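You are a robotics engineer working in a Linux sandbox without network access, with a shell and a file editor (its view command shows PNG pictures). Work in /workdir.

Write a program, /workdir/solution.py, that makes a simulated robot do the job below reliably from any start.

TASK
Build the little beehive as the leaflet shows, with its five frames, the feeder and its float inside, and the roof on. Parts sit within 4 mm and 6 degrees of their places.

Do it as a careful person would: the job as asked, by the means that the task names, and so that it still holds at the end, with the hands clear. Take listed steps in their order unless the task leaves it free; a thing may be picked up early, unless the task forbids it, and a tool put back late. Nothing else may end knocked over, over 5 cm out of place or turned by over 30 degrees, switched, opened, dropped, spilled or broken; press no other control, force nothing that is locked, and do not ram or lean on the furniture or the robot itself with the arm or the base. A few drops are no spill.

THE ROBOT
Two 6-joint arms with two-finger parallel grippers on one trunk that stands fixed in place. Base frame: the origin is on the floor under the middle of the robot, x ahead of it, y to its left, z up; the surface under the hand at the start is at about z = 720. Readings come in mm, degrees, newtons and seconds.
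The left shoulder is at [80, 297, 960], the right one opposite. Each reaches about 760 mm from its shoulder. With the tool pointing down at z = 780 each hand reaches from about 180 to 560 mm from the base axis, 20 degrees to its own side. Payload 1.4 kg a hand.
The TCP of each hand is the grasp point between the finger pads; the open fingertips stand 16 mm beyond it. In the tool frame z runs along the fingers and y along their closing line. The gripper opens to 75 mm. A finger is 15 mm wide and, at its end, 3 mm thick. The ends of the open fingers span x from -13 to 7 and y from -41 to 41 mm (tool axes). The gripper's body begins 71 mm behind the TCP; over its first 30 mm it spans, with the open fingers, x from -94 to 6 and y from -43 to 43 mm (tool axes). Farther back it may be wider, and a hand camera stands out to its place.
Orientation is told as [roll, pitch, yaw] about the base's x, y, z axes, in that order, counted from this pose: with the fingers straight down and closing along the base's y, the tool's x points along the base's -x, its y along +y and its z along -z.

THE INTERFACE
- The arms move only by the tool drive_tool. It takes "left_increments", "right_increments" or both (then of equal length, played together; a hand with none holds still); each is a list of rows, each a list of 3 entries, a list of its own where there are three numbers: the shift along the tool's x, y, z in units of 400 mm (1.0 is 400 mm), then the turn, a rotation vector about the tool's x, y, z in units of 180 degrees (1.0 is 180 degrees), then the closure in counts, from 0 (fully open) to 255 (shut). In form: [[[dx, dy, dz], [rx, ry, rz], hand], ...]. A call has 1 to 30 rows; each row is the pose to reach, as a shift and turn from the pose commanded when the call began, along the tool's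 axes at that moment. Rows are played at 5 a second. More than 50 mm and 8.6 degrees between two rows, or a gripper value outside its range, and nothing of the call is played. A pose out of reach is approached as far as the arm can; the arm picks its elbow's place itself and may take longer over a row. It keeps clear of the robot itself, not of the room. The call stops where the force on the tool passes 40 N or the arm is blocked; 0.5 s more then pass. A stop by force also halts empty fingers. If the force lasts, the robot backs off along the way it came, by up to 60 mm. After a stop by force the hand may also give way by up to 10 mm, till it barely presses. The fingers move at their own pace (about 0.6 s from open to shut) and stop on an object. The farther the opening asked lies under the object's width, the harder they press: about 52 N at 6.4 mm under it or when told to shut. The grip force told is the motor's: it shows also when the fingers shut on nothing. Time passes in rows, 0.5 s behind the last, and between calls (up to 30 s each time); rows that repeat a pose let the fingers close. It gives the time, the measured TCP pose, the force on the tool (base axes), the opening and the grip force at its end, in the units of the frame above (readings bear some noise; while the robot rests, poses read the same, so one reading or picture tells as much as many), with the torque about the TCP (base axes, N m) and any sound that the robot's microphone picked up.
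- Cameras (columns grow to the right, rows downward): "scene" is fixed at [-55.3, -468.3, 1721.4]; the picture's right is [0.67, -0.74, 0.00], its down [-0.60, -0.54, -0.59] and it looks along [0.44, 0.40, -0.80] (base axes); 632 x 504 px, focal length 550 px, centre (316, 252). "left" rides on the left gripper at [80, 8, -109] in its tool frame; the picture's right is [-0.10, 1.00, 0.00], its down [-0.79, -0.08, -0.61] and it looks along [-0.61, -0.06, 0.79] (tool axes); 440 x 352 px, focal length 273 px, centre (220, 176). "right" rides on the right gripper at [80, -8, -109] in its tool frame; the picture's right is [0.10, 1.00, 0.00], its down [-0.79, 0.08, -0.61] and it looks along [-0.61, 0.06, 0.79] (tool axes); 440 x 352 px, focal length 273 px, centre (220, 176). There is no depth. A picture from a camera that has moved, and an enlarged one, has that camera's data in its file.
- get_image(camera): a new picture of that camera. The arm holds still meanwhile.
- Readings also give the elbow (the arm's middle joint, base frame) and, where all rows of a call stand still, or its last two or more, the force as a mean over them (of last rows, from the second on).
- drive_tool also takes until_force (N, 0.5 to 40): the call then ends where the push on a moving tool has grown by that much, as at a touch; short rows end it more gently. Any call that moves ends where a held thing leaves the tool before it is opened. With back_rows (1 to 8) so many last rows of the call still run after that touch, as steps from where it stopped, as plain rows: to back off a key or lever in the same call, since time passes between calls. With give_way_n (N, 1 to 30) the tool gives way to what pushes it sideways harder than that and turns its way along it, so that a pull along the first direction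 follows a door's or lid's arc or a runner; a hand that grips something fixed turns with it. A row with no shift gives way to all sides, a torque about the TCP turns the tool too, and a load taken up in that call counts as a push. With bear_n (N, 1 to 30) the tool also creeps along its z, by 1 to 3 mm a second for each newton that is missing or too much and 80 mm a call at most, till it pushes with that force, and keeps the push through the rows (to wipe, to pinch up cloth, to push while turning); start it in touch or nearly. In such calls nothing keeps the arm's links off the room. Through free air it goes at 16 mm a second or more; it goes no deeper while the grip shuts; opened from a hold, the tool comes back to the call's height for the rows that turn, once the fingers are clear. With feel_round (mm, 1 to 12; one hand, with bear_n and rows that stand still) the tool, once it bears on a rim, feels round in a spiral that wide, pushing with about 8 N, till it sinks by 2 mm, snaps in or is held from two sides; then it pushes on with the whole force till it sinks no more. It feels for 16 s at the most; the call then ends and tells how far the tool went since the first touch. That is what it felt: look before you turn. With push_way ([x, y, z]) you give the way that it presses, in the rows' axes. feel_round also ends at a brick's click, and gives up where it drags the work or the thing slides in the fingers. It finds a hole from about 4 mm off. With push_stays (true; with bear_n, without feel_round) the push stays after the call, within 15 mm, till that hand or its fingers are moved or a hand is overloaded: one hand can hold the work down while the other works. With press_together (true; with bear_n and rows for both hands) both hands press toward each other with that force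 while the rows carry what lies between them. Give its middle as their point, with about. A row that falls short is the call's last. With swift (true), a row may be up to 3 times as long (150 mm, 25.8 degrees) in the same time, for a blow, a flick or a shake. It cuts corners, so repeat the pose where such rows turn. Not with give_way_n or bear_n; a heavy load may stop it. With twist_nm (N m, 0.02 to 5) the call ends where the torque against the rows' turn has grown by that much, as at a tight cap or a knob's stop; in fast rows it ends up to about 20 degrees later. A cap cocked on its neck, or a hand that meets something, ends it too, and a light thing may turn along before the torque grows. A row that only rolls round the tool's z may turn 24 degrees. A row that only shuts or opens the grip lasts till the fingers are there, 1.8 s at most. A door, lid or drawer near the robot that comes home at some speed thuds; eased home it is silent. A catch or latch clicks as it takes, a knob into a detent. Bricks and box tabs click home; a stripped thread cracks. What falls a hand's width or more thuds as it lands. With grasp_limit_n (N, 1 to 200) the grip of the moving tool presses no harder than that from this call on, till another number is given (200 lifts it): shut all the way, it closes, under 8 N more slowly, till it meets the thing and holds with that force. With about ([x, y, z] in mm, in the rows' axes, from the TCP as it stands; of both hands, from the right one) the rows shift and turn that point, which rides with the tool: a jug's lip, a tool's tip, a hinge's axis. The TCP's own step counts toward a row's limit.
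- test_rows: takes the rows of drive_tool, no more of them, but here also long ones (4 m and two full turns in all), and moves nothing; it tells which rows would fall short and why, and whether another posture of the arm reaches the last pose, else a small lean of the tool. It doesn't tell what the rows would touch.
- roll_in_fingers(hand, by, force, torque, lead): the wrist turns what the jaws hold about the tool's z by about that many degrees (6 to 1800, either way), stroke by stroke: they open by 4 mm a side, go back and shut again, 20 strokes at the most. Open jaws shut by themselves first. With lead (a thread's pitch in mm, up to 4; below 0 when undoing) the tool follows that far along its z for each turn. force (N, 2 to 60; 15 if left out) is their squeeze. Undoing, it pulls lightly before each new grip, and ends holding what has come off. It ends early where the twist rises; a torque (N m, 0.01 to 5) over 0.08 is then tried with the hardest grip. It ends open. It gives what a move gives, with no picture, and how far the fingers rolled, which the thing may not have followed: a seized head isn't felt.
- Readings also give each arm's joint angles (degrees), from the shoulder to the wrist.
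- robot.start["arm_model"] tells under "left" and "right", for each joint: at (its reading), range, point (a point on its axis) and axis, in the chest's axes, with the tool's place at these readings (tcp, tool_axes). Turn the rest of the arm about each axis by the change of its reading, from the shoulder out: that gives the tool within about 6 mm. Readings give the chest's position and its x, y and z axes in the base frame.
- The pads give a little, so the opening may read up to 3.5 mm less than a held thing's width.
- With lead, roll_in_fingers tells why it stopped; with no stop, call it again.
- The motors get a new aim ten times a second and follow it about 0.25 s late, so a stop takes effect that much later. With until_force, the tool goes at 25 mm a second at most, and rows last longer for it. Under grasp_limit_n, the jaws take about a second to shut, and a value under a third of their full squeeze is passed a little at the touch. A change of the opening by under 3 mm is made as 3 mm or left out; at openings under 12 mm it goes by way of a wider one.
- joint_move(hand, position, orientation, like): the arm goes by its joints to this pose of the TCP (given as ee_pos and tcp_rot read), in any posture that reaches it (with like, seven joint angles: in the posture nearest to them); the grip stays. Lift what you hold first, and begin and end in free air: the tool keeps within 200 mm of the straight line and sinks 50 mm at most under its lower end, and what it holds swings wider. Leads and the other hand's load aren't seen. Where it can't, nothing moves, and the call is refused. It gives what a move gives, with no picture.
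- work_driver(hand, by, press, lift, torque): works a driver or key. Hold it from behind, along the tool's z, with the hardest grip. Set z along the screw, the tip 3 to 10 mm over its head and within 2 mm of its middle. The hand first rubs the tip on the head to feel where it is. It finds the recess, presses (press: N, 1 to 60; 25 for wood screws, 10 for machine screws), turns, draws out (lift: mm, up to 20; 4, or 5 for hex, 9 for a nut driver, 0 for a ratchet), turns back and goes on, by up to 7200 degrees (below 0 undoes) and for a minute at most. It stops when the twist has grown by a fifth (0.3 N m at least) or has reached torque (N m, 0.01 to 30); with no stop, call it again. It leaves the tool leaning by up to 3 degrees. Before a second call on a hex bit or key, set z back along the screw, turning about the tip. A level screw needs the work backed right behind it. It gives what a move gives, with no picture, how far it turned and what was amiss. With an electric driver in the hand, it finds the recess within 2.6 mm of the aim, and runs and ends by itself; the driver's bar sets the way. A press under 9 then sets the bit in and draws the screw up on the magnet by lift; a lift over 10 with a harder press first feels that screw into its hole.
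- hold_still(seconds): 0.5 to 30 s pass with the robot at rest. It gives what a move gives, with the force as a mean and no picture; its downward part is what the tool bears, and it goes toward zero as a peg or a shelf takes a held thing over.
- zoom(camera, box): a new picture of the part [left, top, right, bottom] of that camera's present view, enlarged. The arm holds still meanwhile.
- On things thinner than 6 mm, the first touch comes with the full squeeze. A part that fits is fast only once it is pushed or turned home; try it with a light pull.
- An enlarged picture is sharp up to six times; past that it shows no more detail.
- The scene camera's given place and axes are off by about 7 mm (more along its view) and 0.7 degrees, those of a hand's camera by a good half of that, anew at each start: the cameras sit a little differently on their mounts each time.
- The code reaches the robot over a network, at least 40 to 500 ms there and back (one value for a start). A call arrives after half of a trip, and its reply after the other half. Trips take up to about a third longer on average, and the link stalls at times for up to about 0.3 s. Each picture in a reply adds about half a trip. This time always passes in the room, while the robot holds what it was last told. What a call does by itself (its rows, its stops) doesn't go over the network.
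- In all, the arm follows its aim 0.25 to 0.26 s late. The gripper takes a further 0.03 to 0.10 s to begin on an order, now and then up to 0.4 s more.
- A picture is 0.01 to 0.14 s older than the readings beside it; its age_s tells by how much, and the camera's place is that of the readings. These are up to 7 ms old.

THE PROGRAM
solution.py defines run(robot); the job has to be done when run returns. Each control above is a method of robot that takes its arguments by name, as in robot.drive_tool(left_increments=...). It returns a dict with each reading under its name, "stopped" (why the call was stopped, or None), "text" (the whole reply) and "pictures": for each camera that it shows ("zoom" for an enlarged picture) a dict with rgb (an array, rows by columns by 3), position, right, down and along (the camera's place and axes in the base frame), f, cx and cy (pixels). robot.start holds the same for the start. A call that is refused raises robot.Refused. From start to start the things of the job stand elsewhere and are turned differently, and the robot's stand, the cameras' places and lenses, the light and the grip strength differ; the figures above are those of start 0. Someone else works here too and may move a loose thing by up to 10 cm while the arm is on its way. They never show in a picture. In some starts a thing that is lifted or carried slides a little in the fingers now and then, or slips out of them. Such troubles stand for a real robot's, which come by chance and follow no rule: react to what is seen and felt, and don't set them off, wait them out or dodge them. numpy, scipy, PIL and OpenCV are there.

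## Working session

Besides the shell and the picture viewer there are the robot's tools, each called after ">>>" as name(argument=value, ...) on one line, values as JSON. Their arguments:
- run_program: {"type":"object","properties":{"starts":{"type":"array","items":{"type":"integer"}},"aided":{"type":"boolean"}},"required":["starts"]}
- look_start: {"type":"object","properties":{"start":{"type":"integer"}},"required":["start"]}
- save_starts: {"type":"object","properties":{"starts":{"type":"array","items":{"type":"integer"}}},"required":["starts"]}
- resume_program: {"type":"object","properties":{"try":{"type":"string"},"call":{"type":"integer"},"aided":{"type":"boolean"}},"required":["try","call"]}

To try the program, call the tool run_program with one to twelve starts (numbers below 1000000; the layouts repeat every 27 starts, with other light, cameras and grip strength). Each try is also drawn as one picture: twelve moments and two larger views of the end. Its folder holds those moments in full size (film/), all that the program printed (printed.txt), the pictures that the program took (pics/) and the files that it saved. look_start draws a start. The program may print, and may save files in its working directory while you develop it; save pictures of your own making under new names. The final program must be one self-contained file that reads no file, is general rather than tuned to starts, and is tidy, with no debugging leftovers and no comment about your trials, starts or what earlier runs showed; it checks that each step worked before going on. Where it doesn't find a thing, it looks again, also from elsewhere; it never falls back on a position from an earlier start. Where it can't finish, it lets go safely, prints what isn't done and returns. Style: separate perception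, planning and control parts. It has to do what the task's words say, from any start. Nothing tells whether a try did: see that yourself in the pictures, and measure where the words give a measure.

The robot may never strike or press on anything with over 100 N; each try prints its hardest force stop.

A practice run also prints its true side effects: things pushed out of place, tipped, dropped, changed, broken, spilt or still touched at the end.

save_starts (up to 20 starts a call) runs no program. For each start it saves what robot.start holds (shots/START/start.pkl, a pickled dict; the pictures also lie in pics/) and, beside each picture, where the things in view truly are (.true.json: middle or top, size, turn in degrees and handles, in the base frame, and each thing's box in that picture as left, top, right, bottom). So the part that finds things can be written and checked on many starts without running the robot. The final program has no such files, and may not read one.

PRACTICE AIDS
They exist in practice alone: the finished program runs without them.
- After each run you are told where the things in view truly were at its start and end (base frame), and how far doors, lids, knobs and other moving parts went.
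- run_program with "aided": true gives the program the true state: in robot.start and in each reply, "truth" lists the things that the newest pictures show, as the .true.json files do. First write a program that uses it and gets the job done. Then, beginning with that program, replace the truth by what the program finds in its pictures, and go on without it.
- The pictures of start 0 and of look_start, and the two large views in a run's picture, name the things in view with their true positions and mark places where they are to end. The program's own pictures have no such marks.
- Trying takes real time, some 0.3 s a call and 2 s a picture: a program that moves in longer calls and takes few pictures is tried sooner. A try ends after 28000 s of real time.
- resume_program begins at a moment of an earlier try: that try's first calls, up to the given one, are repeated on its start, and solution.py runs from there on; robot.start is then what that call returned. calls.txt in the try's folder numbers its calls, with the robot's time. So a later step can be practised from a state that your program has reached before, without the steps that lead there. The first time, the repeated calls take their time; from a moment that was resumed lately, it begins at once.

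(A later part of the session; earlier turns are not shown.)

```bash
cd /workdir; cat src/m8_site.py; cat src/m9_hand.py
```

```text
from m7_steps import *

# ======================================================================================
# Planning 3: where the hive should stand. No one site suits both arms for every step,
# so the hive is slid on the bench when the steps to come are easier elsewhere.
# ======================================================================================

OUTLINE = np.array([T[:2, 3] for a, b in itertools.pairwise(
    [(-117, 87), (117, 87), (117, -87), (70, -87), (70, -125), (-70, -125), (-70, -87), (-117, -87), (-117, 87)])
    for T in between(shift(*a), shift(*b), 10, 1)])
HAND_CORNERS = np.array([(x, y, z) for x, half, z in ((-94, 44, -62), (9, 44, -62), (-94, 44, -105), (9, 44, -105),
                                                       (-150, 36, -130), (-150, 36, -200), (102, 24, -103))
                         for y in (-half, half)], float)


def ground_distance(points, thing):
    """Distance on the table from points to a thing's outline, below zero inside."""
    T, (low, high) = thing.pose, thing.shape.bounds[:, :2]
    local = (points - T[:2, 3]) @ T[:2, :2]
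    x, y = np.moveaxis(np.maximum(low - local, local - high), -1, 0)
    return np.hypot(np.maximum(x, 0), np.maximum(y, 0)) + np.minimum(np.maximum(x, y), 0)


def bench_limits(belief):
    """Least and greatest x at which something may stand."""
    x = belief.things["runner rack"].pose[0, 3]
    return max(PLATFORM_FRONT + 10, x + BENCH_FRONT), x + BACKDROP.low[0, 0]


def room_to_ends(belief, outlines):
    """How far outlines stay from the bench's nearer end."""
    y = outlines[..., 1] - belief.things["runner rack"].pose[1, 3]
    return np.minimum(y - BENCH_ENDS[0], BENCH_ENDS[1] - y).min(-1)


def bystanders(belief, but):
    return [thing for thing in belief.known() if thing.parent is None and thing is not but and thing.shape is not PLATFORM]


class Sites:
    """A grid of poses to which the hive could be slid; the first is where it stands.

    Shunned gives, for each part, the sites at which no way was found for it.
    """

    MARGIN, MOVE_COST, LATER_MOVE_COST, ASIDE_COST = 6.0, 0.7, 2.5, 0.8

    def __init__(self, belief, shunned):
        self.belief, self.shunned = belief, shunned
        floor = belief.things["floor"]
        near, far = bench_limits(belief)
        x, y = floor.pose[:2, 3]
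        xs = np.arange(min(np.ceil((near + 60 - x) / 15), 0), max((far - 80 - x) / 15, 0) + 0.1)
        cells = np.array(sorted(itertools.product(xs, range(-32, 33), range(36)), key=any), int)
        poses = on_table(x + 15 * cells[:, 0], y + 10 * cells[:, 1], yaw_of(floor.pose) + 10 * cells[:, 2])
        large = [thing for thing in bystanders(belief, floor) if thing.name not in SMALL]
        roomy = np.min([ground_distance(poses[:, :2, 3], thing) for thing in large], axis=0) > 80
        cells, poses = cells[roomy], poses[roomy]
        outlines = OUTLINE @ poses[:, :2, :2].transpose(0, 2, 1) + poses[:, None, :2, 3]
        rooms = [ground_distance(outlines, thing).min(1) for thing in large]
        rooms += [outlines[..., 0].min(1) - max(PLATFORM_FRONT + 10, near - 30), far - outlines[..., 0].max(1), room_to_ends(belief, outlines)]
        free = np.all([room >= min(self.MARGIN, room[0]) for room in rooms], axis=0)
        self.cells, self.poses, self.room = cells[free], poses[free], np.min(rooms, axis=0)[free]
        self.small = {thing: ground_distance(outlines[free], thing).min(1) for thing in bystanders(belief, floor) if thing.name in SMALL}

    def _ways(self, staying):
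        """Cost of the way to each site past these small things, and each site's forerunner on it."""
        index = {cell: k for k, cell in enumerate(map(tuple, self.cells))
                 if all(self.small[thing][k] >= min(10, self.small[thing][0]) for thing in staying)}
        moves = [move for move in itertools.product((-1, 0, 1), repeat=3) if move > (0, 0, 0)]
        links = [(k, index[cell], np.linalg.norm([15 * dx, 10 * dy, 20 * da])) for (x, y, a), k in index.items()
                 for dx, dy, da in moves for cell in [(x + dx, y + dy, (a + da) % 36)] if cell in index]
        a, b, length = np.array(links + [(0, 0, 0)]).T
        a, b = a.astype(int), b.astype(int)
        tightness = 1 + (np.maximum(22 - np.min([self.room] + [self.small[thing] for thing in staying], axis=0), 0) / 10) ** 2
        graph = sparse.coo_matrix((length * (tightness[a] + tightness[b]) / 2000, (a, b)), (len(self.cells),) * 2)
        return csgraph.dijkstra(graph, directed=False, indices=0, return_predecessors=True)

    def _leaves_room(self, thing, grips, chosen):
        """For each site and each of the chosen grips: whether the hand gets at the thing past the hive."""
        hand, room = hand_points(grips.opening)[::7], np.ones((len(self.poses), len(chosen)), bool)
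        for k, tool in enumerate(thing.pose @ grips.open[chosen]):
            points = np.r_[moved(tool, hand), moved(grips.back(tool, HOVER), hand)]
            points = points[points[:, 2] < TABLE + POST_TOP + (35 if thing.name in ("cork", "roof") else 12), :2]
            near = np.linalg.norm(self.poses[:, :2, 3] - tool[:2, 3], axis=1) < 310
            local = np.abs((points - self.poses[near, None, :2, 3]) @ self.poses[near, :2, :2])
            room[near, k] = ((local[..., 0] > 125) | (local[..., 1] > 95)).all(1)
        return room

    def _ease_of_placing(self, step, side, chosen):
        """For each site and each of the chosen grips: the slack at the part's entry, with the best spin."""
        obstacles = surroundings(self.belief) + TRUNK[:1]
        if step.name == "entrance block":
            obstacles += [(thing.shape, thing.pose) for thing in self.belief.known() if thing.line[-1].name == "frame rack"]
        best = np.full((len(self.poses), len(chosen)), -np.inf)
        for spin, fitting in zip(step.spins, step.fitting):
            entries, grasps = (self.poses @ step.entry @ spin)[:, None], step.grips.held[chosen]
            slack = np.where(fitting[chosen], slack_at(self.belief.arms[side], entries, grasps, step.stroke), -np.inf)
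            site, grip = np.nonzero(slack > np.maximum(best, 0))
            goals = entries[site, 0] @ grasps[grip]
            corners = HAND_CORNERS @ goals[:, :3, :3].transpose(0, 2, 1) + goals[:, None, :3, 3]
            corners[..., :2] += SWAY * entries[site, :, :2, 2]
            for shape, T in obstacles:
                local = moved(inv(T), corners)
                near = np.nonzero(((local > shape.bounds[0] - 12) & (local < shape.bounds[1] + 12)).all(2).any(1))[0]
                hit = near[((local[near, :, None] > shape.low - 12) & (local[near, :, None] < shape.high + 12)).all(3).any((1, 2))]
                slack[site[hit], grip[hit]] = -np.inf
            best = np.maximum(best, slack)
        return best

    def _strains(self, step, gone):
        """How awkward a step is at each site (0 if easy, about 1 if just possible): as its part lies, and if it is set aside now."""
        belief, thing, grips = self.belief, self.belief.things[step.name], step.grips
        direct, aside, fetchable = np.zeros((3, len(self.poses)))
        for side, free, slack, costs in grasps_at_hand(belief, thing, grips, gone):
            kept = np.argsort(costs - ease(slack))[:50]
            eases = ease(np.minimum(slack[kept], self._ease_of_placing(step, side, free[kept]))) - 0.5 * costs[kept]
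            direct = np.maximum(direct, np.where(self._leaves_room(thing, grips, free[kept]), eases, 0).max(1))
        if thing.name in SMALL or (thing.name in ROUGH_GRIPS and direct.max() < 3):
            rough = ROUGH_GRIPS[thing.name]
            for side, free, _, _ in grasps_at_hand(belief, thing, rough, gone):
                plain = np.argsort(grips.costs)[:36]
                aside = np.maximum(aside, (ease(self._ease_of_placing(step, side, plain)) - 0.5 * grips.costs[plain]).max(1))
                fetchable += self._leaves_room(thing, rough, free[::1 + len(free) // 60]).any(1)
        wanted = min(10.0, max(direct.max(), aside.max()))
        direct, aside = (np.where(best > min(3.0, 0.7 * wanted), (np.maximum(wanted - best, 0) / 7) ** 2, 50.0) for best in (direct, aside))
        shunned = np.zeros(len(self.poses), bool)
        for k, site in enumerate(self.shunned[step.name]):
            shunned |= np.linalg.norm((self.poses - site)[:, :2] @ [[90, 0], [0, 0], [0, 0], [0, 1]], axis=(1, 2)) < 30 + 15 * k
        at_hand = thing in self.small and not shunned[0] and any(grasps_at_hand(belief, thing, ROUGH_GRIPS[thing.name]))
        return np.minimum(direct, aside + self.ASIDE_COST + 50 * (fetchable == 0)) + 50 * shunned, aside + 50 * (not at_hand)

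    def choose(self, steps):
        """The poses along which to slide the hive before these steps, and the small things to set aside first."""
        things = [self.belief.things[step.name] for step in steps]
        hive = self.belief.family(self.belief.things["floor"])
        strains = [self._strains(step, hive + things[:k]) for k, step in enumerate(steps)]
        plans = []
        for aside in itertools.chain(*(itertools.combinations(self.small, count) for count in range(len(self.small) + 1))):
            cost, forerunner = self._ways([thing for thing in self.small if thing not in aside])
            later = np.zeros(len(self.poses))
            for thing, strain in zip(things[::-1], strains[::-1]):
                here = strain[thing in aside] + later
                later = np.minimum(here, (here + 0.5 * cost).min() + self.LATER_MOVE_COST * (4 if thing.name in ("cork", "roof") else 1))
            cost = cost + here + self.MOVE_COST * (cost > 0) + self.ASIDE_COST * len(aside)
            plans.append((cost.min(), cost.argmin(), forerunner, aside))
        _, site, forerunner, aside = min(plans, key=lambda plan: plan[0])
        path = [site]
        while path[0]:
            path.insert(0, forerunner[path[0]])
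        return self.poses[path], aside


def plan_slide(belief, path):
    """The hand, the part that it grips, its grips and the grasp (hive axes) that go farthest along the path, and how far."""
    floor = belief.things["floor"]
    family = belief.family(floor)
    posts = [shift(x * END_WALL_X, y * LONG_WALL_Y, POST_TOP - 26) for x in (-1, 1) for y in (-1, 1)]
    handles = [(floor, Grips(21.6, 44, posts, yaws=range(0, 360, 90), leans=(-10, 0, 10, 20, 30)))]
    handles += [(thing, Grips(10, 22, [shift(0, 0, 99)], (0, -30, 30))) for thing in family if "wall" in thing.name]
    handles += [(thing, STEP[thing.name].grips) for thing in family if thing.name == "crown board"]
    options = []
    for (thing, grips), (side, arm) in itertools.product(handles, belief.arms.items()):
        grasps = inv(floor.pose) @ thing.pose @ grips.held
        slack = np.minimum.accumulate(slack_over(arm, path[:, None] @ grasps, HOVER))
        for grasp, cost, left in zip(grasps, grips.costs, slack.T):
            reach = int((left > 4).sum())
            if reach > 1:
                cost += 12 * (thing.name in ("back wall", "front wall", "crown board"))  # these would shift in their seats
                options.append((3 * reach + ease(left[reach - 1]) - cost, side, thing, grips, grasp, reach))
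    for _, side, thing, grips, grasp, reach in sorted(options, key=lambda option: -option[0]):
        if Space(belief, side, grips.opening).alone().room(floor.pose @ grasp, 3) > 1.5:
            space = Space(belief, side, grips.opening, ignore=family).alone()
            if all(space.room(T @ grasp, 12) > 10 for T in path[1:reach]):
                return side, thing, grips, grasp, reach
    return None


def spots_aside(belief, step, path):
    """Free poses on the bench for a part, clear of the hive's path, and their costs: least where its step is easiest."""
    thing, grips = belief.things[step.name], step.grips
    near, far = bench_limits(belief)
    x, y, yaw = (g.ravel() for g in np.meshgrid(np.arange(near + 40, far, 25), np.arange(-800, 801, 25), np.arange(0, 180, 45)))
    poses = on_table(x, y, yaw + yaw_of(thing.pose))
    outline = SKIN[thing.shape][::7, :2] @ poses[:, :2, :2].transpose(0, 2, 1) + poses[:, None, :2, 3]
    others = [other for other in bystanders(belief, thing) if other.name != "floor"]
    room = np.min([ground_distance(outline, other).min(1) for other in others] + [room_to_ends(belief, outline)], axis=0)
    off_path = np.linalg.norm(poses[:, None, :2, 3] - path[:, :2, 3], axis=2) - np.linalg.norm(OUTLINE, axis=1).max() - thing.shape.bounds[1, 0]
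    free = (room > 20) & (off_path.min(1) > 15) & (outline[..., 0].min(1) > near + 20) & (outline[..., 0].max(1) < far + 60)
    poses, room, off_site = poses[free], room[free], off_path[free, -1]
    merit = np.zeros(len(poses))
    for arm in belief.arms.values():
        placing = np.where(step.fitting, slack_at(arm, (path[-1] @ step.entry @ step.spins)[:, None], grips.held, step.stroke), 0).max(0)
        picking = slack_over(arm, poses[:, None] @ grips.held, HOVER)
        merit = np.maximum(merit, ease(np.minimum(picking, np.maximum(placing, 3))).max(1) / 12 + 0.5 * (picking > 8).mean(1))
    x, way = poses[:, 0, 3], np.linalg.norm(poses[:, :2, 3] - thing.pose[:2, 3], axis=1)
    merit += (np.minimum(room, 120) + np.minimum(off_site, 110) + np.minimum(far - x, 140)) / 150 + np.minimum(x, 290) / 100
    costs = 25 * (way / 700 + 0.3 * (way < 40) - merit)
    best = np.argsort(costs)[:600]
    return poses[best], costs[best]
from m8_site import *

# ======================================================================================
# Control 1: one arm
# ======================================================================================


class Trouble(Exception):
    """A step didn't go as planned."""


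class NoWay(Trouble):
    """An arm can't get where it should."""


class Blocked(NoWay):
    """The robot has kept one arm from coming nearer to the other."""


class Lost(Trouble):
    """A thing doesn't show, wherever it is looked for."""


class Dropped(Trouble):
    """A part has slipped out of the fingers."""


class Hand:
    """Moves one arm by true poses of its tool and keeps the belief up with it."""

    FAST, SLOW, CREEP = (45.0, 8.0), (14.0, 3.0), (3.0, 0.8)

    def __init__(self, robot, belief, side):
        self.robot, self.belief, self.side, self.model = robot, belief, side, belief.arms[side]
        self.command = self.model.reading
        self.closure, self.load, self.hold = 0, None, 0.0
        self.last_miss = np.zeros(6)

    @property
    def pose(self):
        return self.model.pose

    @property
    def opening(self):
        return self.model.opening

    def space(self):
        return Space(self.belief, self.side, self.opening, self.load, self.load and inv(self.load.local))

    def _play(self, commands, slow, jolt, **options):
        """Plays commanded poses; returns why the robot stopped, if it did."""
        for first in range(0, len(commands), 30):
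            chunk = commands[first:first + 30]
            twists = [twist_of(inv(self.command) @ T) for T in chunk]
            rows = [[(t[:3] / 400).tolist(), (t[3:] / np.pi).tolist(), self.closure] for t in twists]
            try:
                reply = self.robot.drive_tool(**{self.side + "_increments": rows}, **options)
            except self.robot.Refused as refusal:
                raise Trouble(f"a move was refused: {refusal}") from refusal
            reading, stopped = tool_reading(reply, self.side), reply["stopped"]
            blocked = "meet the other arm" in reply["text"]
            if not stopped and (blocked or ("bear_n" not in options and gap(reading, chunk[-1])[0] > 22)):
                stopped = "it fell short"
            passed = [reading] if stopped else chunk[:-1] + [reading]
            self.belief.arm_moved(self.side, passed, reply[self.side + "_grip_width"], slow and not stopped, jolt)
            self.command = reading if stopped else chunk[-1]
            if self.load is not None and self.opening < max(self.hold - 3, self.hold / 2):
                raise Dropped(f"the {self.load.name} has slipped out of the fingers")
            if blocked:
                raise Blocked(f"the other arm is in the {self.side} hand's way")
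            if stopped:
                return stopped
        return None

    def _commands(self, legs):
        commands, last = [self.command], self.pose
        for goal, pace in legs:
            for T in between(last, goal, 25, 5):
                commands += between(commands[-1], self.model.command_for(T), *pace)
            last = goal
        return commands[1:]

    def move(self, *legs, jolt=0.0, **options):
        """Goes straight to each of these poses in turn; a leg is a pose and a pace."""
        return self._play(self._commands(legs), True, jolt, **options)

    def lower(self, tool):
        """Comes down to a pose from above, ending at a touch if the way is long; tells whether it got there."""
        guard = {"until_force": 12} if self.pose[2, 3] - tool[2, 3] > 14 else {}
        stopped = self.move((lifted(tool, 7), self.SLOW), (tool, self.CREEP), **guard)
        return not stopped and self.pose[2, 3] - tool[2, 3] < 10

    def learn(self, share):
        """After a move in free air: counts later rows from nearer to where the arm came to rest, the more so where it sticks."""
        miss = twist_of(inv(self.command) @ self.model.reading)
        stuck = miss * self.last_miss > 0.6 * self.last_miss ** 2
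        self.command, self.last_miss = self.command @ step(np.where(stuck, max(share, 0.7), share) * miss), miss

    def grip(self, opening, *legs):
        """Opens or shuts the fingers, and then goes on at once along these legs."""
        before, self.closure = self.closure, int(round(255 * (1 - np.clip(opening, 0, 75) / 75)))
        if legs:
            self._play([self.command] * 2 + self._commands(legs), True, 0.1)
        elif self.closure != before:
            self._play([self.command] * 3, True, 0.05)

    def bear(self, force, feel=None):
        """Creeps straight down till it pushes with this force; with feel (mm) it seeks an opening that far around."""
        options, before = {} if feel is None else {"feel_round": feel}, self.model.reading[:3, 3]
        way = self.command[:3, :3].T @ (self.model.command_for(lifted(self.pose, -30))[:3, 3] - before)
        command = self.command.copy()
        if not self._play([self.command] * (1 if feel else 5), True, 0.1, bear_n=force, push_way=(way / np.linalg.norm(way)).tolist(), **options):
            command[:3, 3] = self.model.reading[:3, 3] - [0, 0, force / 2]
            self.command = command

    def rise(self, height):
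        """Goes straight up, as far as the arm reaches."""
        self.move((highest(self.model, self.pose, self.pose[2, 3] + height), self.SLOW), jolt=0.1)

    def travel(self, goal):
        way = self.space().route(self.pose, goal, persistent=True)
        if way is None:
            raise NoWay(f"no clear way for the {self.side} hand")
        rows, last = [], self.command
        commands = [self.model.command_for(T) for T in way]
        for command, following in zip(commands, commands[1:] + [None]):
            if following is None or (np.array(gap(last, following)) > self.FAST).any():
                rows += between(last, command, *self.FAST)
                last = command
        stopped = self._play(rows, False, 0.0)
        if stopped:
            raise Trouble(f"the {self.side} hand didn't get where it was sent: {stopped}")
        self.learn(0.4)
```

```bash
cd /workdir; cat src/mb_handle.py; cat src/ma_scout.py
```

```text
from ma_scout import *

# ======================================================================================
# Control 3: handling a part. One hand works while the other one's camera watches.
# ======================================================================================


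class Moved(Trouble):
    """A thing isn't where it was when the plan was made."""


class Jammed(Trouble):
    """The load has caught on something."""


class Berth:
    """Where a load is let go. Entry gives that pose as the belief now has it; base is the thing that takes the load.

    Stroke and rims are as in a step. A load that doesn't rest there goes the last of its way by itself.
    """

    def __init__(self, base, entry, stroke, rims=(), rests=True):
        self.base, self.entry, self.stroke, self.rims, self.rests = base, entry, stroke, rims, rests

    def above(self, height):
        return self.entry() @ shift(0, 0, height)

    def heights(self, thing):
        """How far the thing's corners are above where they will be at the entry."""
        return (thing.corners - moved(self.entry(), thing.shape.corners))[:, 2]


def surrounds(thing, margin):
    """Points that enclose a thing with a margin."""
    return np.concatenate([thing.corners + margin * np.array(way) for way in ((1, 1, 0), (-1, -1, 0), (1, -1, -1), (-1, 1, 0))])


class Handler:
    def __init__(self, belief, eyes, scout):
        self.belief, self.eyes, self.scout = belief, eyes, scout
        self.watcher = None

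    # ---- looking

    def pictures(self, hand, thing, thorough=False):
        """Pictures of a thing from the working hand and from aside."""
        cameras = [self.watcher] * bool(self.watcher) + ["scene"] * (thorough or thing.name in SMALL or not self.watcher)
        return [self.eyes.take(hand.side)] + [self.eyes.take(camera, surrounds(thing, 35)) for camera in cameras]

    def look(self, hand, berth, unrest=0.0, thorough=False):
        """Looks at the load and its berth, each of which may have moved by this share of a slip or a nudge."""
        shaky = [thing for thing in (hand.load, berth.base) if thing is not None and thing.name not in RACKS]
        for thing in shaky:
            self.eyes.loosen(thing, unrest)
        return self.eyes.explain(self.pictures(hand, hand.load, thorough), shaky)

    def seek(self, hand, root, picture):
        """Finds a thing that has been moved on the bench."""
        log("NOTE seek", root.name)
        self.belief.lose(root)
        if not self.eyes.find(picture, root):
            self.watcher = None
            hand.rise(120)
            self.scout.locate([root])

    def shows_or_seek(self, hand, root, picture):
        """Seeks a loose thing that is missing in a picture; tells whether the picture says anything of it."""
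        fit = self.eyes.explain([picture], [root])
        if fit.denies(self.belief.family(root)):
            self.seek(hand, root, picture)
        return fit.seen(self.belief.family(root))[1] >= 10

    def sight(self, hand, thing):
        """Makes sure that a thing is still where it was, by the other cameras if it is hidden from the hand's own."""
        root, before, tool, other = thing.line[-1], thing.pose, hand.pose, other_side(hand.side)
        if root.name in RACKS:
            self.eyes.look(hand.side)
            return
        self.eyes.loosen(root, 0.25)
        if not (self.shows_or_seek(hand, root, self.eyes.take(hand.side))
                or self.shows_or_seek(hand, root, self.eyes.take("scene", surrounds(root, 110)))):
            log("NOTE hidden", root.name)
            if self.scout.turn_to(other, root.middle, 380, 35):
                self.shows_or_seek(hand, root, self.eyes.take(other))
            self.clear_for(hand.side, ())
        if (np.array(gap(before, thing.pose)) > (15, 8)).any():
            raise Moved(f"the {root.name} has been moved")
        if gap(tool, hand.pose)[0] > 15:
            raise Trouble(f"the {root.name} didn't show where the {hand.side} hand was to take it")

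    # ---- sharing the room

    def clear_for(self, side, keep_off, stage=None):
        """Gets the other hand out of the way of these shapes, to watch the stage if there is one."""
        other, self.watcher = other_side(side), None
        for last_try in (False, True):
            try:
                if stage is None:
                    self.scout.park(other)
                elif self.scout.watch(other, stage, keep_off):
                    self.watcher = other
                return
            except NoWay:
                if last_try:
                    raise
                self.scout.park(side)

    def travel(self, hand, goal):
        """Goes by a clear way; the other hand leaves if it is what bars the way."""
        try:
            hand.travel(goal)
        except NoWay:
            self.clear_for(hand.side, ())
            hand.travel(goal)

    # ---- taking

    def reach(self, hand, thing, tool, grips):
        """Brings the open fingers around a thing; the tool's pose is given in the thing's axes."""
        hand.grip(grips.opening)
        self.travel(hand, grips.back(thing.pose @ tool, HOVER))
        self.sight(hand, thing)
        hand.move((grips.back(thing.pose @ tool, 25), hand.SLOW))
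        hand.learn(0.6)
        for _ in range(3):
            goal = thing.pose @ tool
            hand.move((grips.back(goal, 7), hand.SLOW), (goal, hand.CREEP))
            off = np.array(gap(hand.pose, goal))
            if (off < (7, 4)).all():
                hand.learn(0.5)
            self.eyes.look(hand.side)
            off = np.array(gap(hand.pose, thing.pose @ tool))
            log("reach", thing.name, tw(inv(thing.pose @ tool) @ hand.pose))
            if (off < (1.7, 1.5)).all():
                return
        if (off > (4.5, 4)).any():
            raise Trouble(f"the {hand.side} hand can't get at the {thing.name}")

    def grasp(self, hand, thing, tool, grips):
        self.reach(hand, thing, tool, grips)
        hand.grip(0)
        if not -3.6 < hand.opening - grips.width < 2.5:
            hand.grip(grips.opening)
            raise Trouble(f"the fingers didn't shut on the {thing.name}")

    def take(self, hand, thing, plan):
        """Grips a thing and lifts it clear."""
        self.grasp(hand, thing, plan.open, plan.grips)
        self.belief.attach(thing, hand.model)
        hand.load, hand.hold = thing, hand.opening
        pads, skew = plan.held @ shift(0, 0, 10), gap(plan.open, plan.held)[1]
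        self.belief.loosen(thing, spread(np.array([0.7, 1.5, 0.7]) + skew / 8, np.array([1, 0.7, 1]) + skew / 4), pads)
        self.belief.observe(thing, hand.model, inv(plan.held), spread((np.inf, 0.3, np.inf), (0.4, np.inf, 0.3)), pads)
        low, high = plan.grips.back(hand.pose, 10), plan.grips.back(hand.pose, HOVER)
        hand.move((low, hand.CREEP), (plan.sidestep @ low, hand.SLOW), (plan.sidestep @ high, hand.SLOW), jolt=0.1)
        self.eyes.look(hand.side, [thing])
        log("in hand", hand.opening, tw(inv(plan.held) @ inv(thing.local)))

    def let_go(self, hand, parent, leeway, aside=np.eye(4)):
        """Opens the fingers by this much and draws them off, stepping aside if one of them has no room to open."""
        thing, hand.load = hand.load, None
        self.belief.attach(thing, parent)
        start = aside @ hand.pose
        hand.grip(hand.hold + leeway, *zip((start, *way_off(start)), (hand.CREEP, hand.CREEP, hand.SLOW)))
        hand.learn(0.8)

    # ---- setting down

    def align(self, hand, berth, height, tolerance, height_tolerance=2.2):
        """Brings the load straight above its entry, always coming from above so that the joints' friction acts alike."""
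        thing = hand.load
        foot = thing.shape.corners[::2] if thing.shape.bounds[1, 2] > 100 else thing.shape.corners
        for share in (0.6, 0.45, 0.35, 0.35, 0.35):
            if not hand.lower(lifted(berth.entry(), height) @ inv(thing.local)):
                raise Jammed(f"the {thing.name} has caught on something")
            hand.learn(share)
            self.look(hand, berth)
            goal = lifted(berth.entry(), height)
            off = moved(thing.pose, foot) - moved(goal, foot)
            log("align", tw(inv(goal) @ thing.pose), "%.2f" % self.belief.doubt(thing, berth.base))
            if np.abs(off[:, :2] @ goal[:2, :2]).max() < tolerance and np.abs(off[:, 2]).max() < height_tolerance:
                return

    def pass_rim(self, hand, berth, rim, tolerance):
        """Gets the load past a narrow opening: straight if it will go, else by feeling round."""
        thing = hand.load
        for feel in (False, True, True):
            self.align(hand, berth, rim + 3, tolerance)
            hand.move((lifted(berth.entry(), max(rim - 7, -0.5)) @ inv(thing.local), hand.CREEP), jolt=0.1)
            self.look(hand, berth, 0.1)
            log("pushed", tw(inv(berth.entry()) @ thing.pose))
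            if feel and berth.heights(thing).max() >= rim - 2.8:
                hand.bear(5, feel=3)
                self.look(hand, berth, 0.1)
                log("felt", tw(inv(berth.entry()) @ thing.pose))
            if berth.heights(thing).max() < rim - 2.8:
                return
        raise Jammed(f"the {thing.name} won't go in")

    def seat(self, hand, berth):
        """Sets the load down on its seat, pressing only if it doesn't get there by itself."""
        thing = hand.load
        if berth.heights(thing).min() > 12:
            self.align(hand, berth, 4, 1.0)
        hand.move((lifted(berth.entry(), -1.5) @ inv(thing.local), hand.CREEP), jolt=0.1)
        for force in (5, 9, 14, 0):
            self.look(hand, berth, 0.1)
            log("down", tw(inv(berth.entry()) @ thing.pose))
            if berth.heights(thing).mean() < 2:
                return
            if force:
                hand.bear(force, feel=3 if force > 5 else None)
        raise Jammed(f"the {thing.name} won't go home")

    def hover(self, hand, berth):
        """Holds the load still above its entry and makes sure of where both are."""
        thing = hand.load
        for _ in range(3):
            tools = np.array([berth.above(berth.stroke), berth.entry()]) @ inv(thing.local)
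            if hand.model.slack(tools).min() < 0:
                raise NoWay(f"the {hand.side} hand can't reach the {thing.name}'s place as it holds it")
            self.travel(hand, tools[0])
            hand.move((tools[0] @ thing.local @ shift(0, 0, -4) @ inv(thing.local), hand.CREEP))
            hand.learn(0.6)
            fit = self.look(hand, berth, 0.25, thorough=True)
            if berth.base is not None and berth.base.name not in RACKS and fit.denies(self.belief.family(berth.base)):
                self.seek(hand, berth.base, fit.pictures[0])
            if gap(thing.pose, berth.above(berth.stroke))[0] < 20:
                return
        raise Trouble(f"the {thing.name}'s place keeps moving")

    def set_down(self, hand, berth):
        """Brings the load to where it can be let go."""
        thing = hand.load
        for last_try in (False, False, True):
            self.hover(hand, berth)
            try:
                for rim, tolerance in berth.rims:
                    self.pass_rim(hand, berth, rim, tolerance)
                if berth.rests:
                    self.seat(hand, berth)
                elif not berth.rims:
                    self.align(hand, berth, 0, 1.0, 1.6)
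                return
            except (Jammed, Blocked) as trouble:
                hand.rise(berth.stroke - berth.heights(thing).mean())
                if isinstance(trouble, Blocked):
                    self.clear_for(hand.side, ())
                if last_try:
                    raise
                print(trouble)

    def stand(self, thing, pose, doubt):
        """The thing stands on the bench at about this pose."""
        self.belief.put(thing, None, on_table(*pose[:2, 3], yaw_of(pose)), doubt * self.eyes.NUDGE + self.eyes.LEVEL)

    def set_on_bench(self, hand, spot, leeway):
        thing = hand.load
        self.travel(hand, lifted(spot, HOVER) @ inv(thing.local))
        self.eyes.look(hand.side, [thing])
        hand.move((lifted(spot, 6) @ inv(thing.local), hand.SLOW))
        hand.learn(0.7)
        hand.move((lifted(spot, 6) @ inv(thing.local), hand.SLOW), (lifted(spot, -2) @ inv(thing.local), hand.CREEP), jolt=0.1)
        self.let_go(hand, None, leeway)
        self.stand(thing, thing.pose, 0.4)
        self.sight(hand, thing)

    def lay_down(self, hand):
        """Lowers the load onto whatever is under it, and lets it go."""
        hand.move((lifted(hand.pose, TABLE - 3 - hand.load.corners[:, 2].min()), hand.SLOW), until_force=8)
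        self.let_go(hand, None, 14)

    # ---- finding a part that has left the fingers

    def refind(self, hand, thing, guesses, dark=False):
        """Finds a part at one of these guesses, looking from elsewhere if need be.

        If the first guess lies in the dark, it will do that a look from above shows the part at none of the others.
        """
        near = guesses[0][1] if guesses[0][0] is None else guesses[0][0].pose @ guesses[0][1]
        middle = moved(near, thing.shape.middle)
        for elevation, aside in ((None, 0), (80, 0), (55, 60), (55, -60)):
            if elevation is not None:
                self.belief.put(thing, *guesses[0])
                self.clear_for(hand.side, ())
                hand.grip(75)
                self.scout.turn_to(hand.side, middle, 300, elevation, bearing_from(hand.side, middle) + aside)
            shows, nowhere_else = self.eyes.choose(self.pictures(hand, thing, thorough=True), thing, guesses)
            if shows:
                return
            if dark and nowhere_else and elevation is not None:
                return self.belief.put(thing, *guesses[0])
        self.belief.lose(thing)
        if thing.name not in LOOSE:
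            raise Lost(f"can't find the {thing.name}")
        self.scout.locate([thing])
from m9_hand import *

# ======================================================================================
# Control 2: moving the cameras, to find things and to learn the arms' errors
# ======================================================================================


def other_side(side):
    return SIDES[side == "left"]


def bearing_from(side, target):
    return np.arctan2(*(target - SHOULDER[side])[1::-1]) / DEG


class Scout:
    # Spots (x, y) of the bench that the left hand searches; the right hand takes their mirror images.
    LOOKOUTS = ((420, 350), (430, 680), (400, 60), (240, 400), (240, 80), (520, 200))

    def __init__(self, belief, eyes, hands):
        self.belief, self.eyes, self.hands = belief, eyes, hands
        self.elbow_room = Space.ARM_GAP + 17

    def park(self, side):
        if self.hands[side].load is None and gap(self.hands[side].pose, PARKED[side])[0] > 30:
            self.hands[side].travel(PARKED[side])

    def _go_to_first(self, side, tools, keep_off=()):
        """Takes a hand to the first of these poses that is well clear, also of some more shapes; tells whether there was one."""
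        hand = self.hands[side]
        space, tries = hand.space(), 0
        for tool in tools:
            points = space.points(tool)
            clear = clearance(points, space.fixed, 30) >= 30 and clearance(points, keep_off, self.elbow_room) >= self.elbow_room
            if tries < 12 and clear and space.room(tool) > 17:
                if tool is hand.pose:
                    return True
                tries += 1
                if space.route(hand.pose, tool):
                    with contextlib.suppress(Blocked):
                        hand.travel(tool)
                        return True
        return False

    def turn_to(self, side, target, distance, elevation, bearing=None):
        """Points a hand's camera at a place; tells whether it could."""
        return self._go_to_first(side, viewpoints(self.belief, side, target, distance, elevation, bearing)[:150])

    def search(self, camera, wanted, around=None):
        """Takes a picture, corrects the belief by it, and searches it for those of the wanted things that are lost."""
        picture = self.eyes.take(camera, around)
        self.eyes.explain([picture])
        for thing in wanted:
            if thing.lost:
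                self.eyes.find(picture, thing)

    def confirm(self, thing, side=None, elevation=60, aside=0):
        """Looks at a thing from near by; a loose thing that doesn't show there is lost again."""
        side = side or SIDES[int(thing.middle[1] < 0)]
        distance = 300 if thing.name in SMALL else 380
        if self.turn_to(side, thing.middle, distance, elevation, bearing_from(side, thing.middle) + aside):
            picture = self.eyes.take(side)
            if self.belief.family(thing) == [self.belief.things["floor"]]:
                self.eyes.settle_front(picture, thing)
            if self.eyes.explain([picture], [thing]).denies(self.belief.family(thing)):
                self.belief.lose(thing)
                self.eyes.find(picture, thing)

    def locate(self, wanted):
        """Searches for lost things: with the fixed camera, then with the hands' cameras from ever other places."""
        unsure = [thing for thing in wanted if thing.lost]
        free = [side for side in SIDES if self.hands[side].load is None]
        for side in free:
            self.park(side)
        views = [("scene", None, 0)] + [(side, np.array([x, y * (1 if side == "left" else -1), TABLE + 20.0]), aside)
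                                        for aside in (0, 60, -60) for x, y in self.LOOKOUTS for side in free]
        for camera, spot, aside in views:
            if spot is None or self.turn_to(camera, spot, 400, 62, bearing_from(camera, spot) + aside):
                self.search(camera, unsure)
            for thing in list(unsure):
                if not thing.lost:
                    self.confirm(thing, None if len(free) == 2 else free[0])
                    if not thing.lost:
                        unsure.remove(thing)
            if not unsure:
                return
        raise Lost("can't find: " + ", ".join(thing.name for thing in unsure))

    def survey(self):
        """Finds everything, then looks from more sides till both arms' errors are well known."""
        things = self.belief.things
        for stage in STAGES:
            self.locate([things[name] for name in stage])
        for side, rack in (("left", "wall rack"), ("right", "frame rack")):
            self.park(other_side(side))
            for name, elevation, aside in (("floor", 70, 60), (rack, 50, -50), ("floor", 45, -30)):
                self.confirm(things[name], side, elevation, aside)
        self.park("right")
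        self.eyes.measure_platform()

    def watch(self, side, stage, keep_off):
        """Sets a hand where its camera best sees a part go in, out of the way of these shapes; else parks it."""
        hand = self.hands[side]
        hand.grip(75)
        tools = viewpoints(self.belief, side, stage.middle, 400, 35)
        for corner in HAND_CORNERS[::3]:
            places = (tools @ np.r_[corner, 1])[:, :3]
            apart = [shape.distance(moved(inv(T), places)) for shape, T in keep_off + hand.space().other_arm]
            tools = tools[np.min(apart, axis=0) > self.elbow_room]
        tools = list(tools[::max(1, len(tools) // 160)])
        ratings = [stage.vagueness((tool @ hand.model.mount)[:3, 3]) for tool in tools]
        uv, depth = self.eyes.picture_from(side, self.eyes.lenses[side]).project(stage.middle)
        if 300 < depth < 560 and np.abs(uv - (220, 100)).max() < 65:
            tools, ratings = tools + [hand.pose], ratings + [0.8 * stage.vagueness(hand.model.camera.pose[:3, 3])]
        if self._go_to_first(side, [tools[k] for k in np.argsort(ratings)], keep_off):
            log("watch", side, "%.2f best %.2f scene %.2f" % (stage.vagueness(hand.model.camera.pose[:3, 3]), min(ratings), stage.vagueness(self.belief.cameras["scene"].pose[:3, 3])))
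            return True
        self.park(side)
        return False
```

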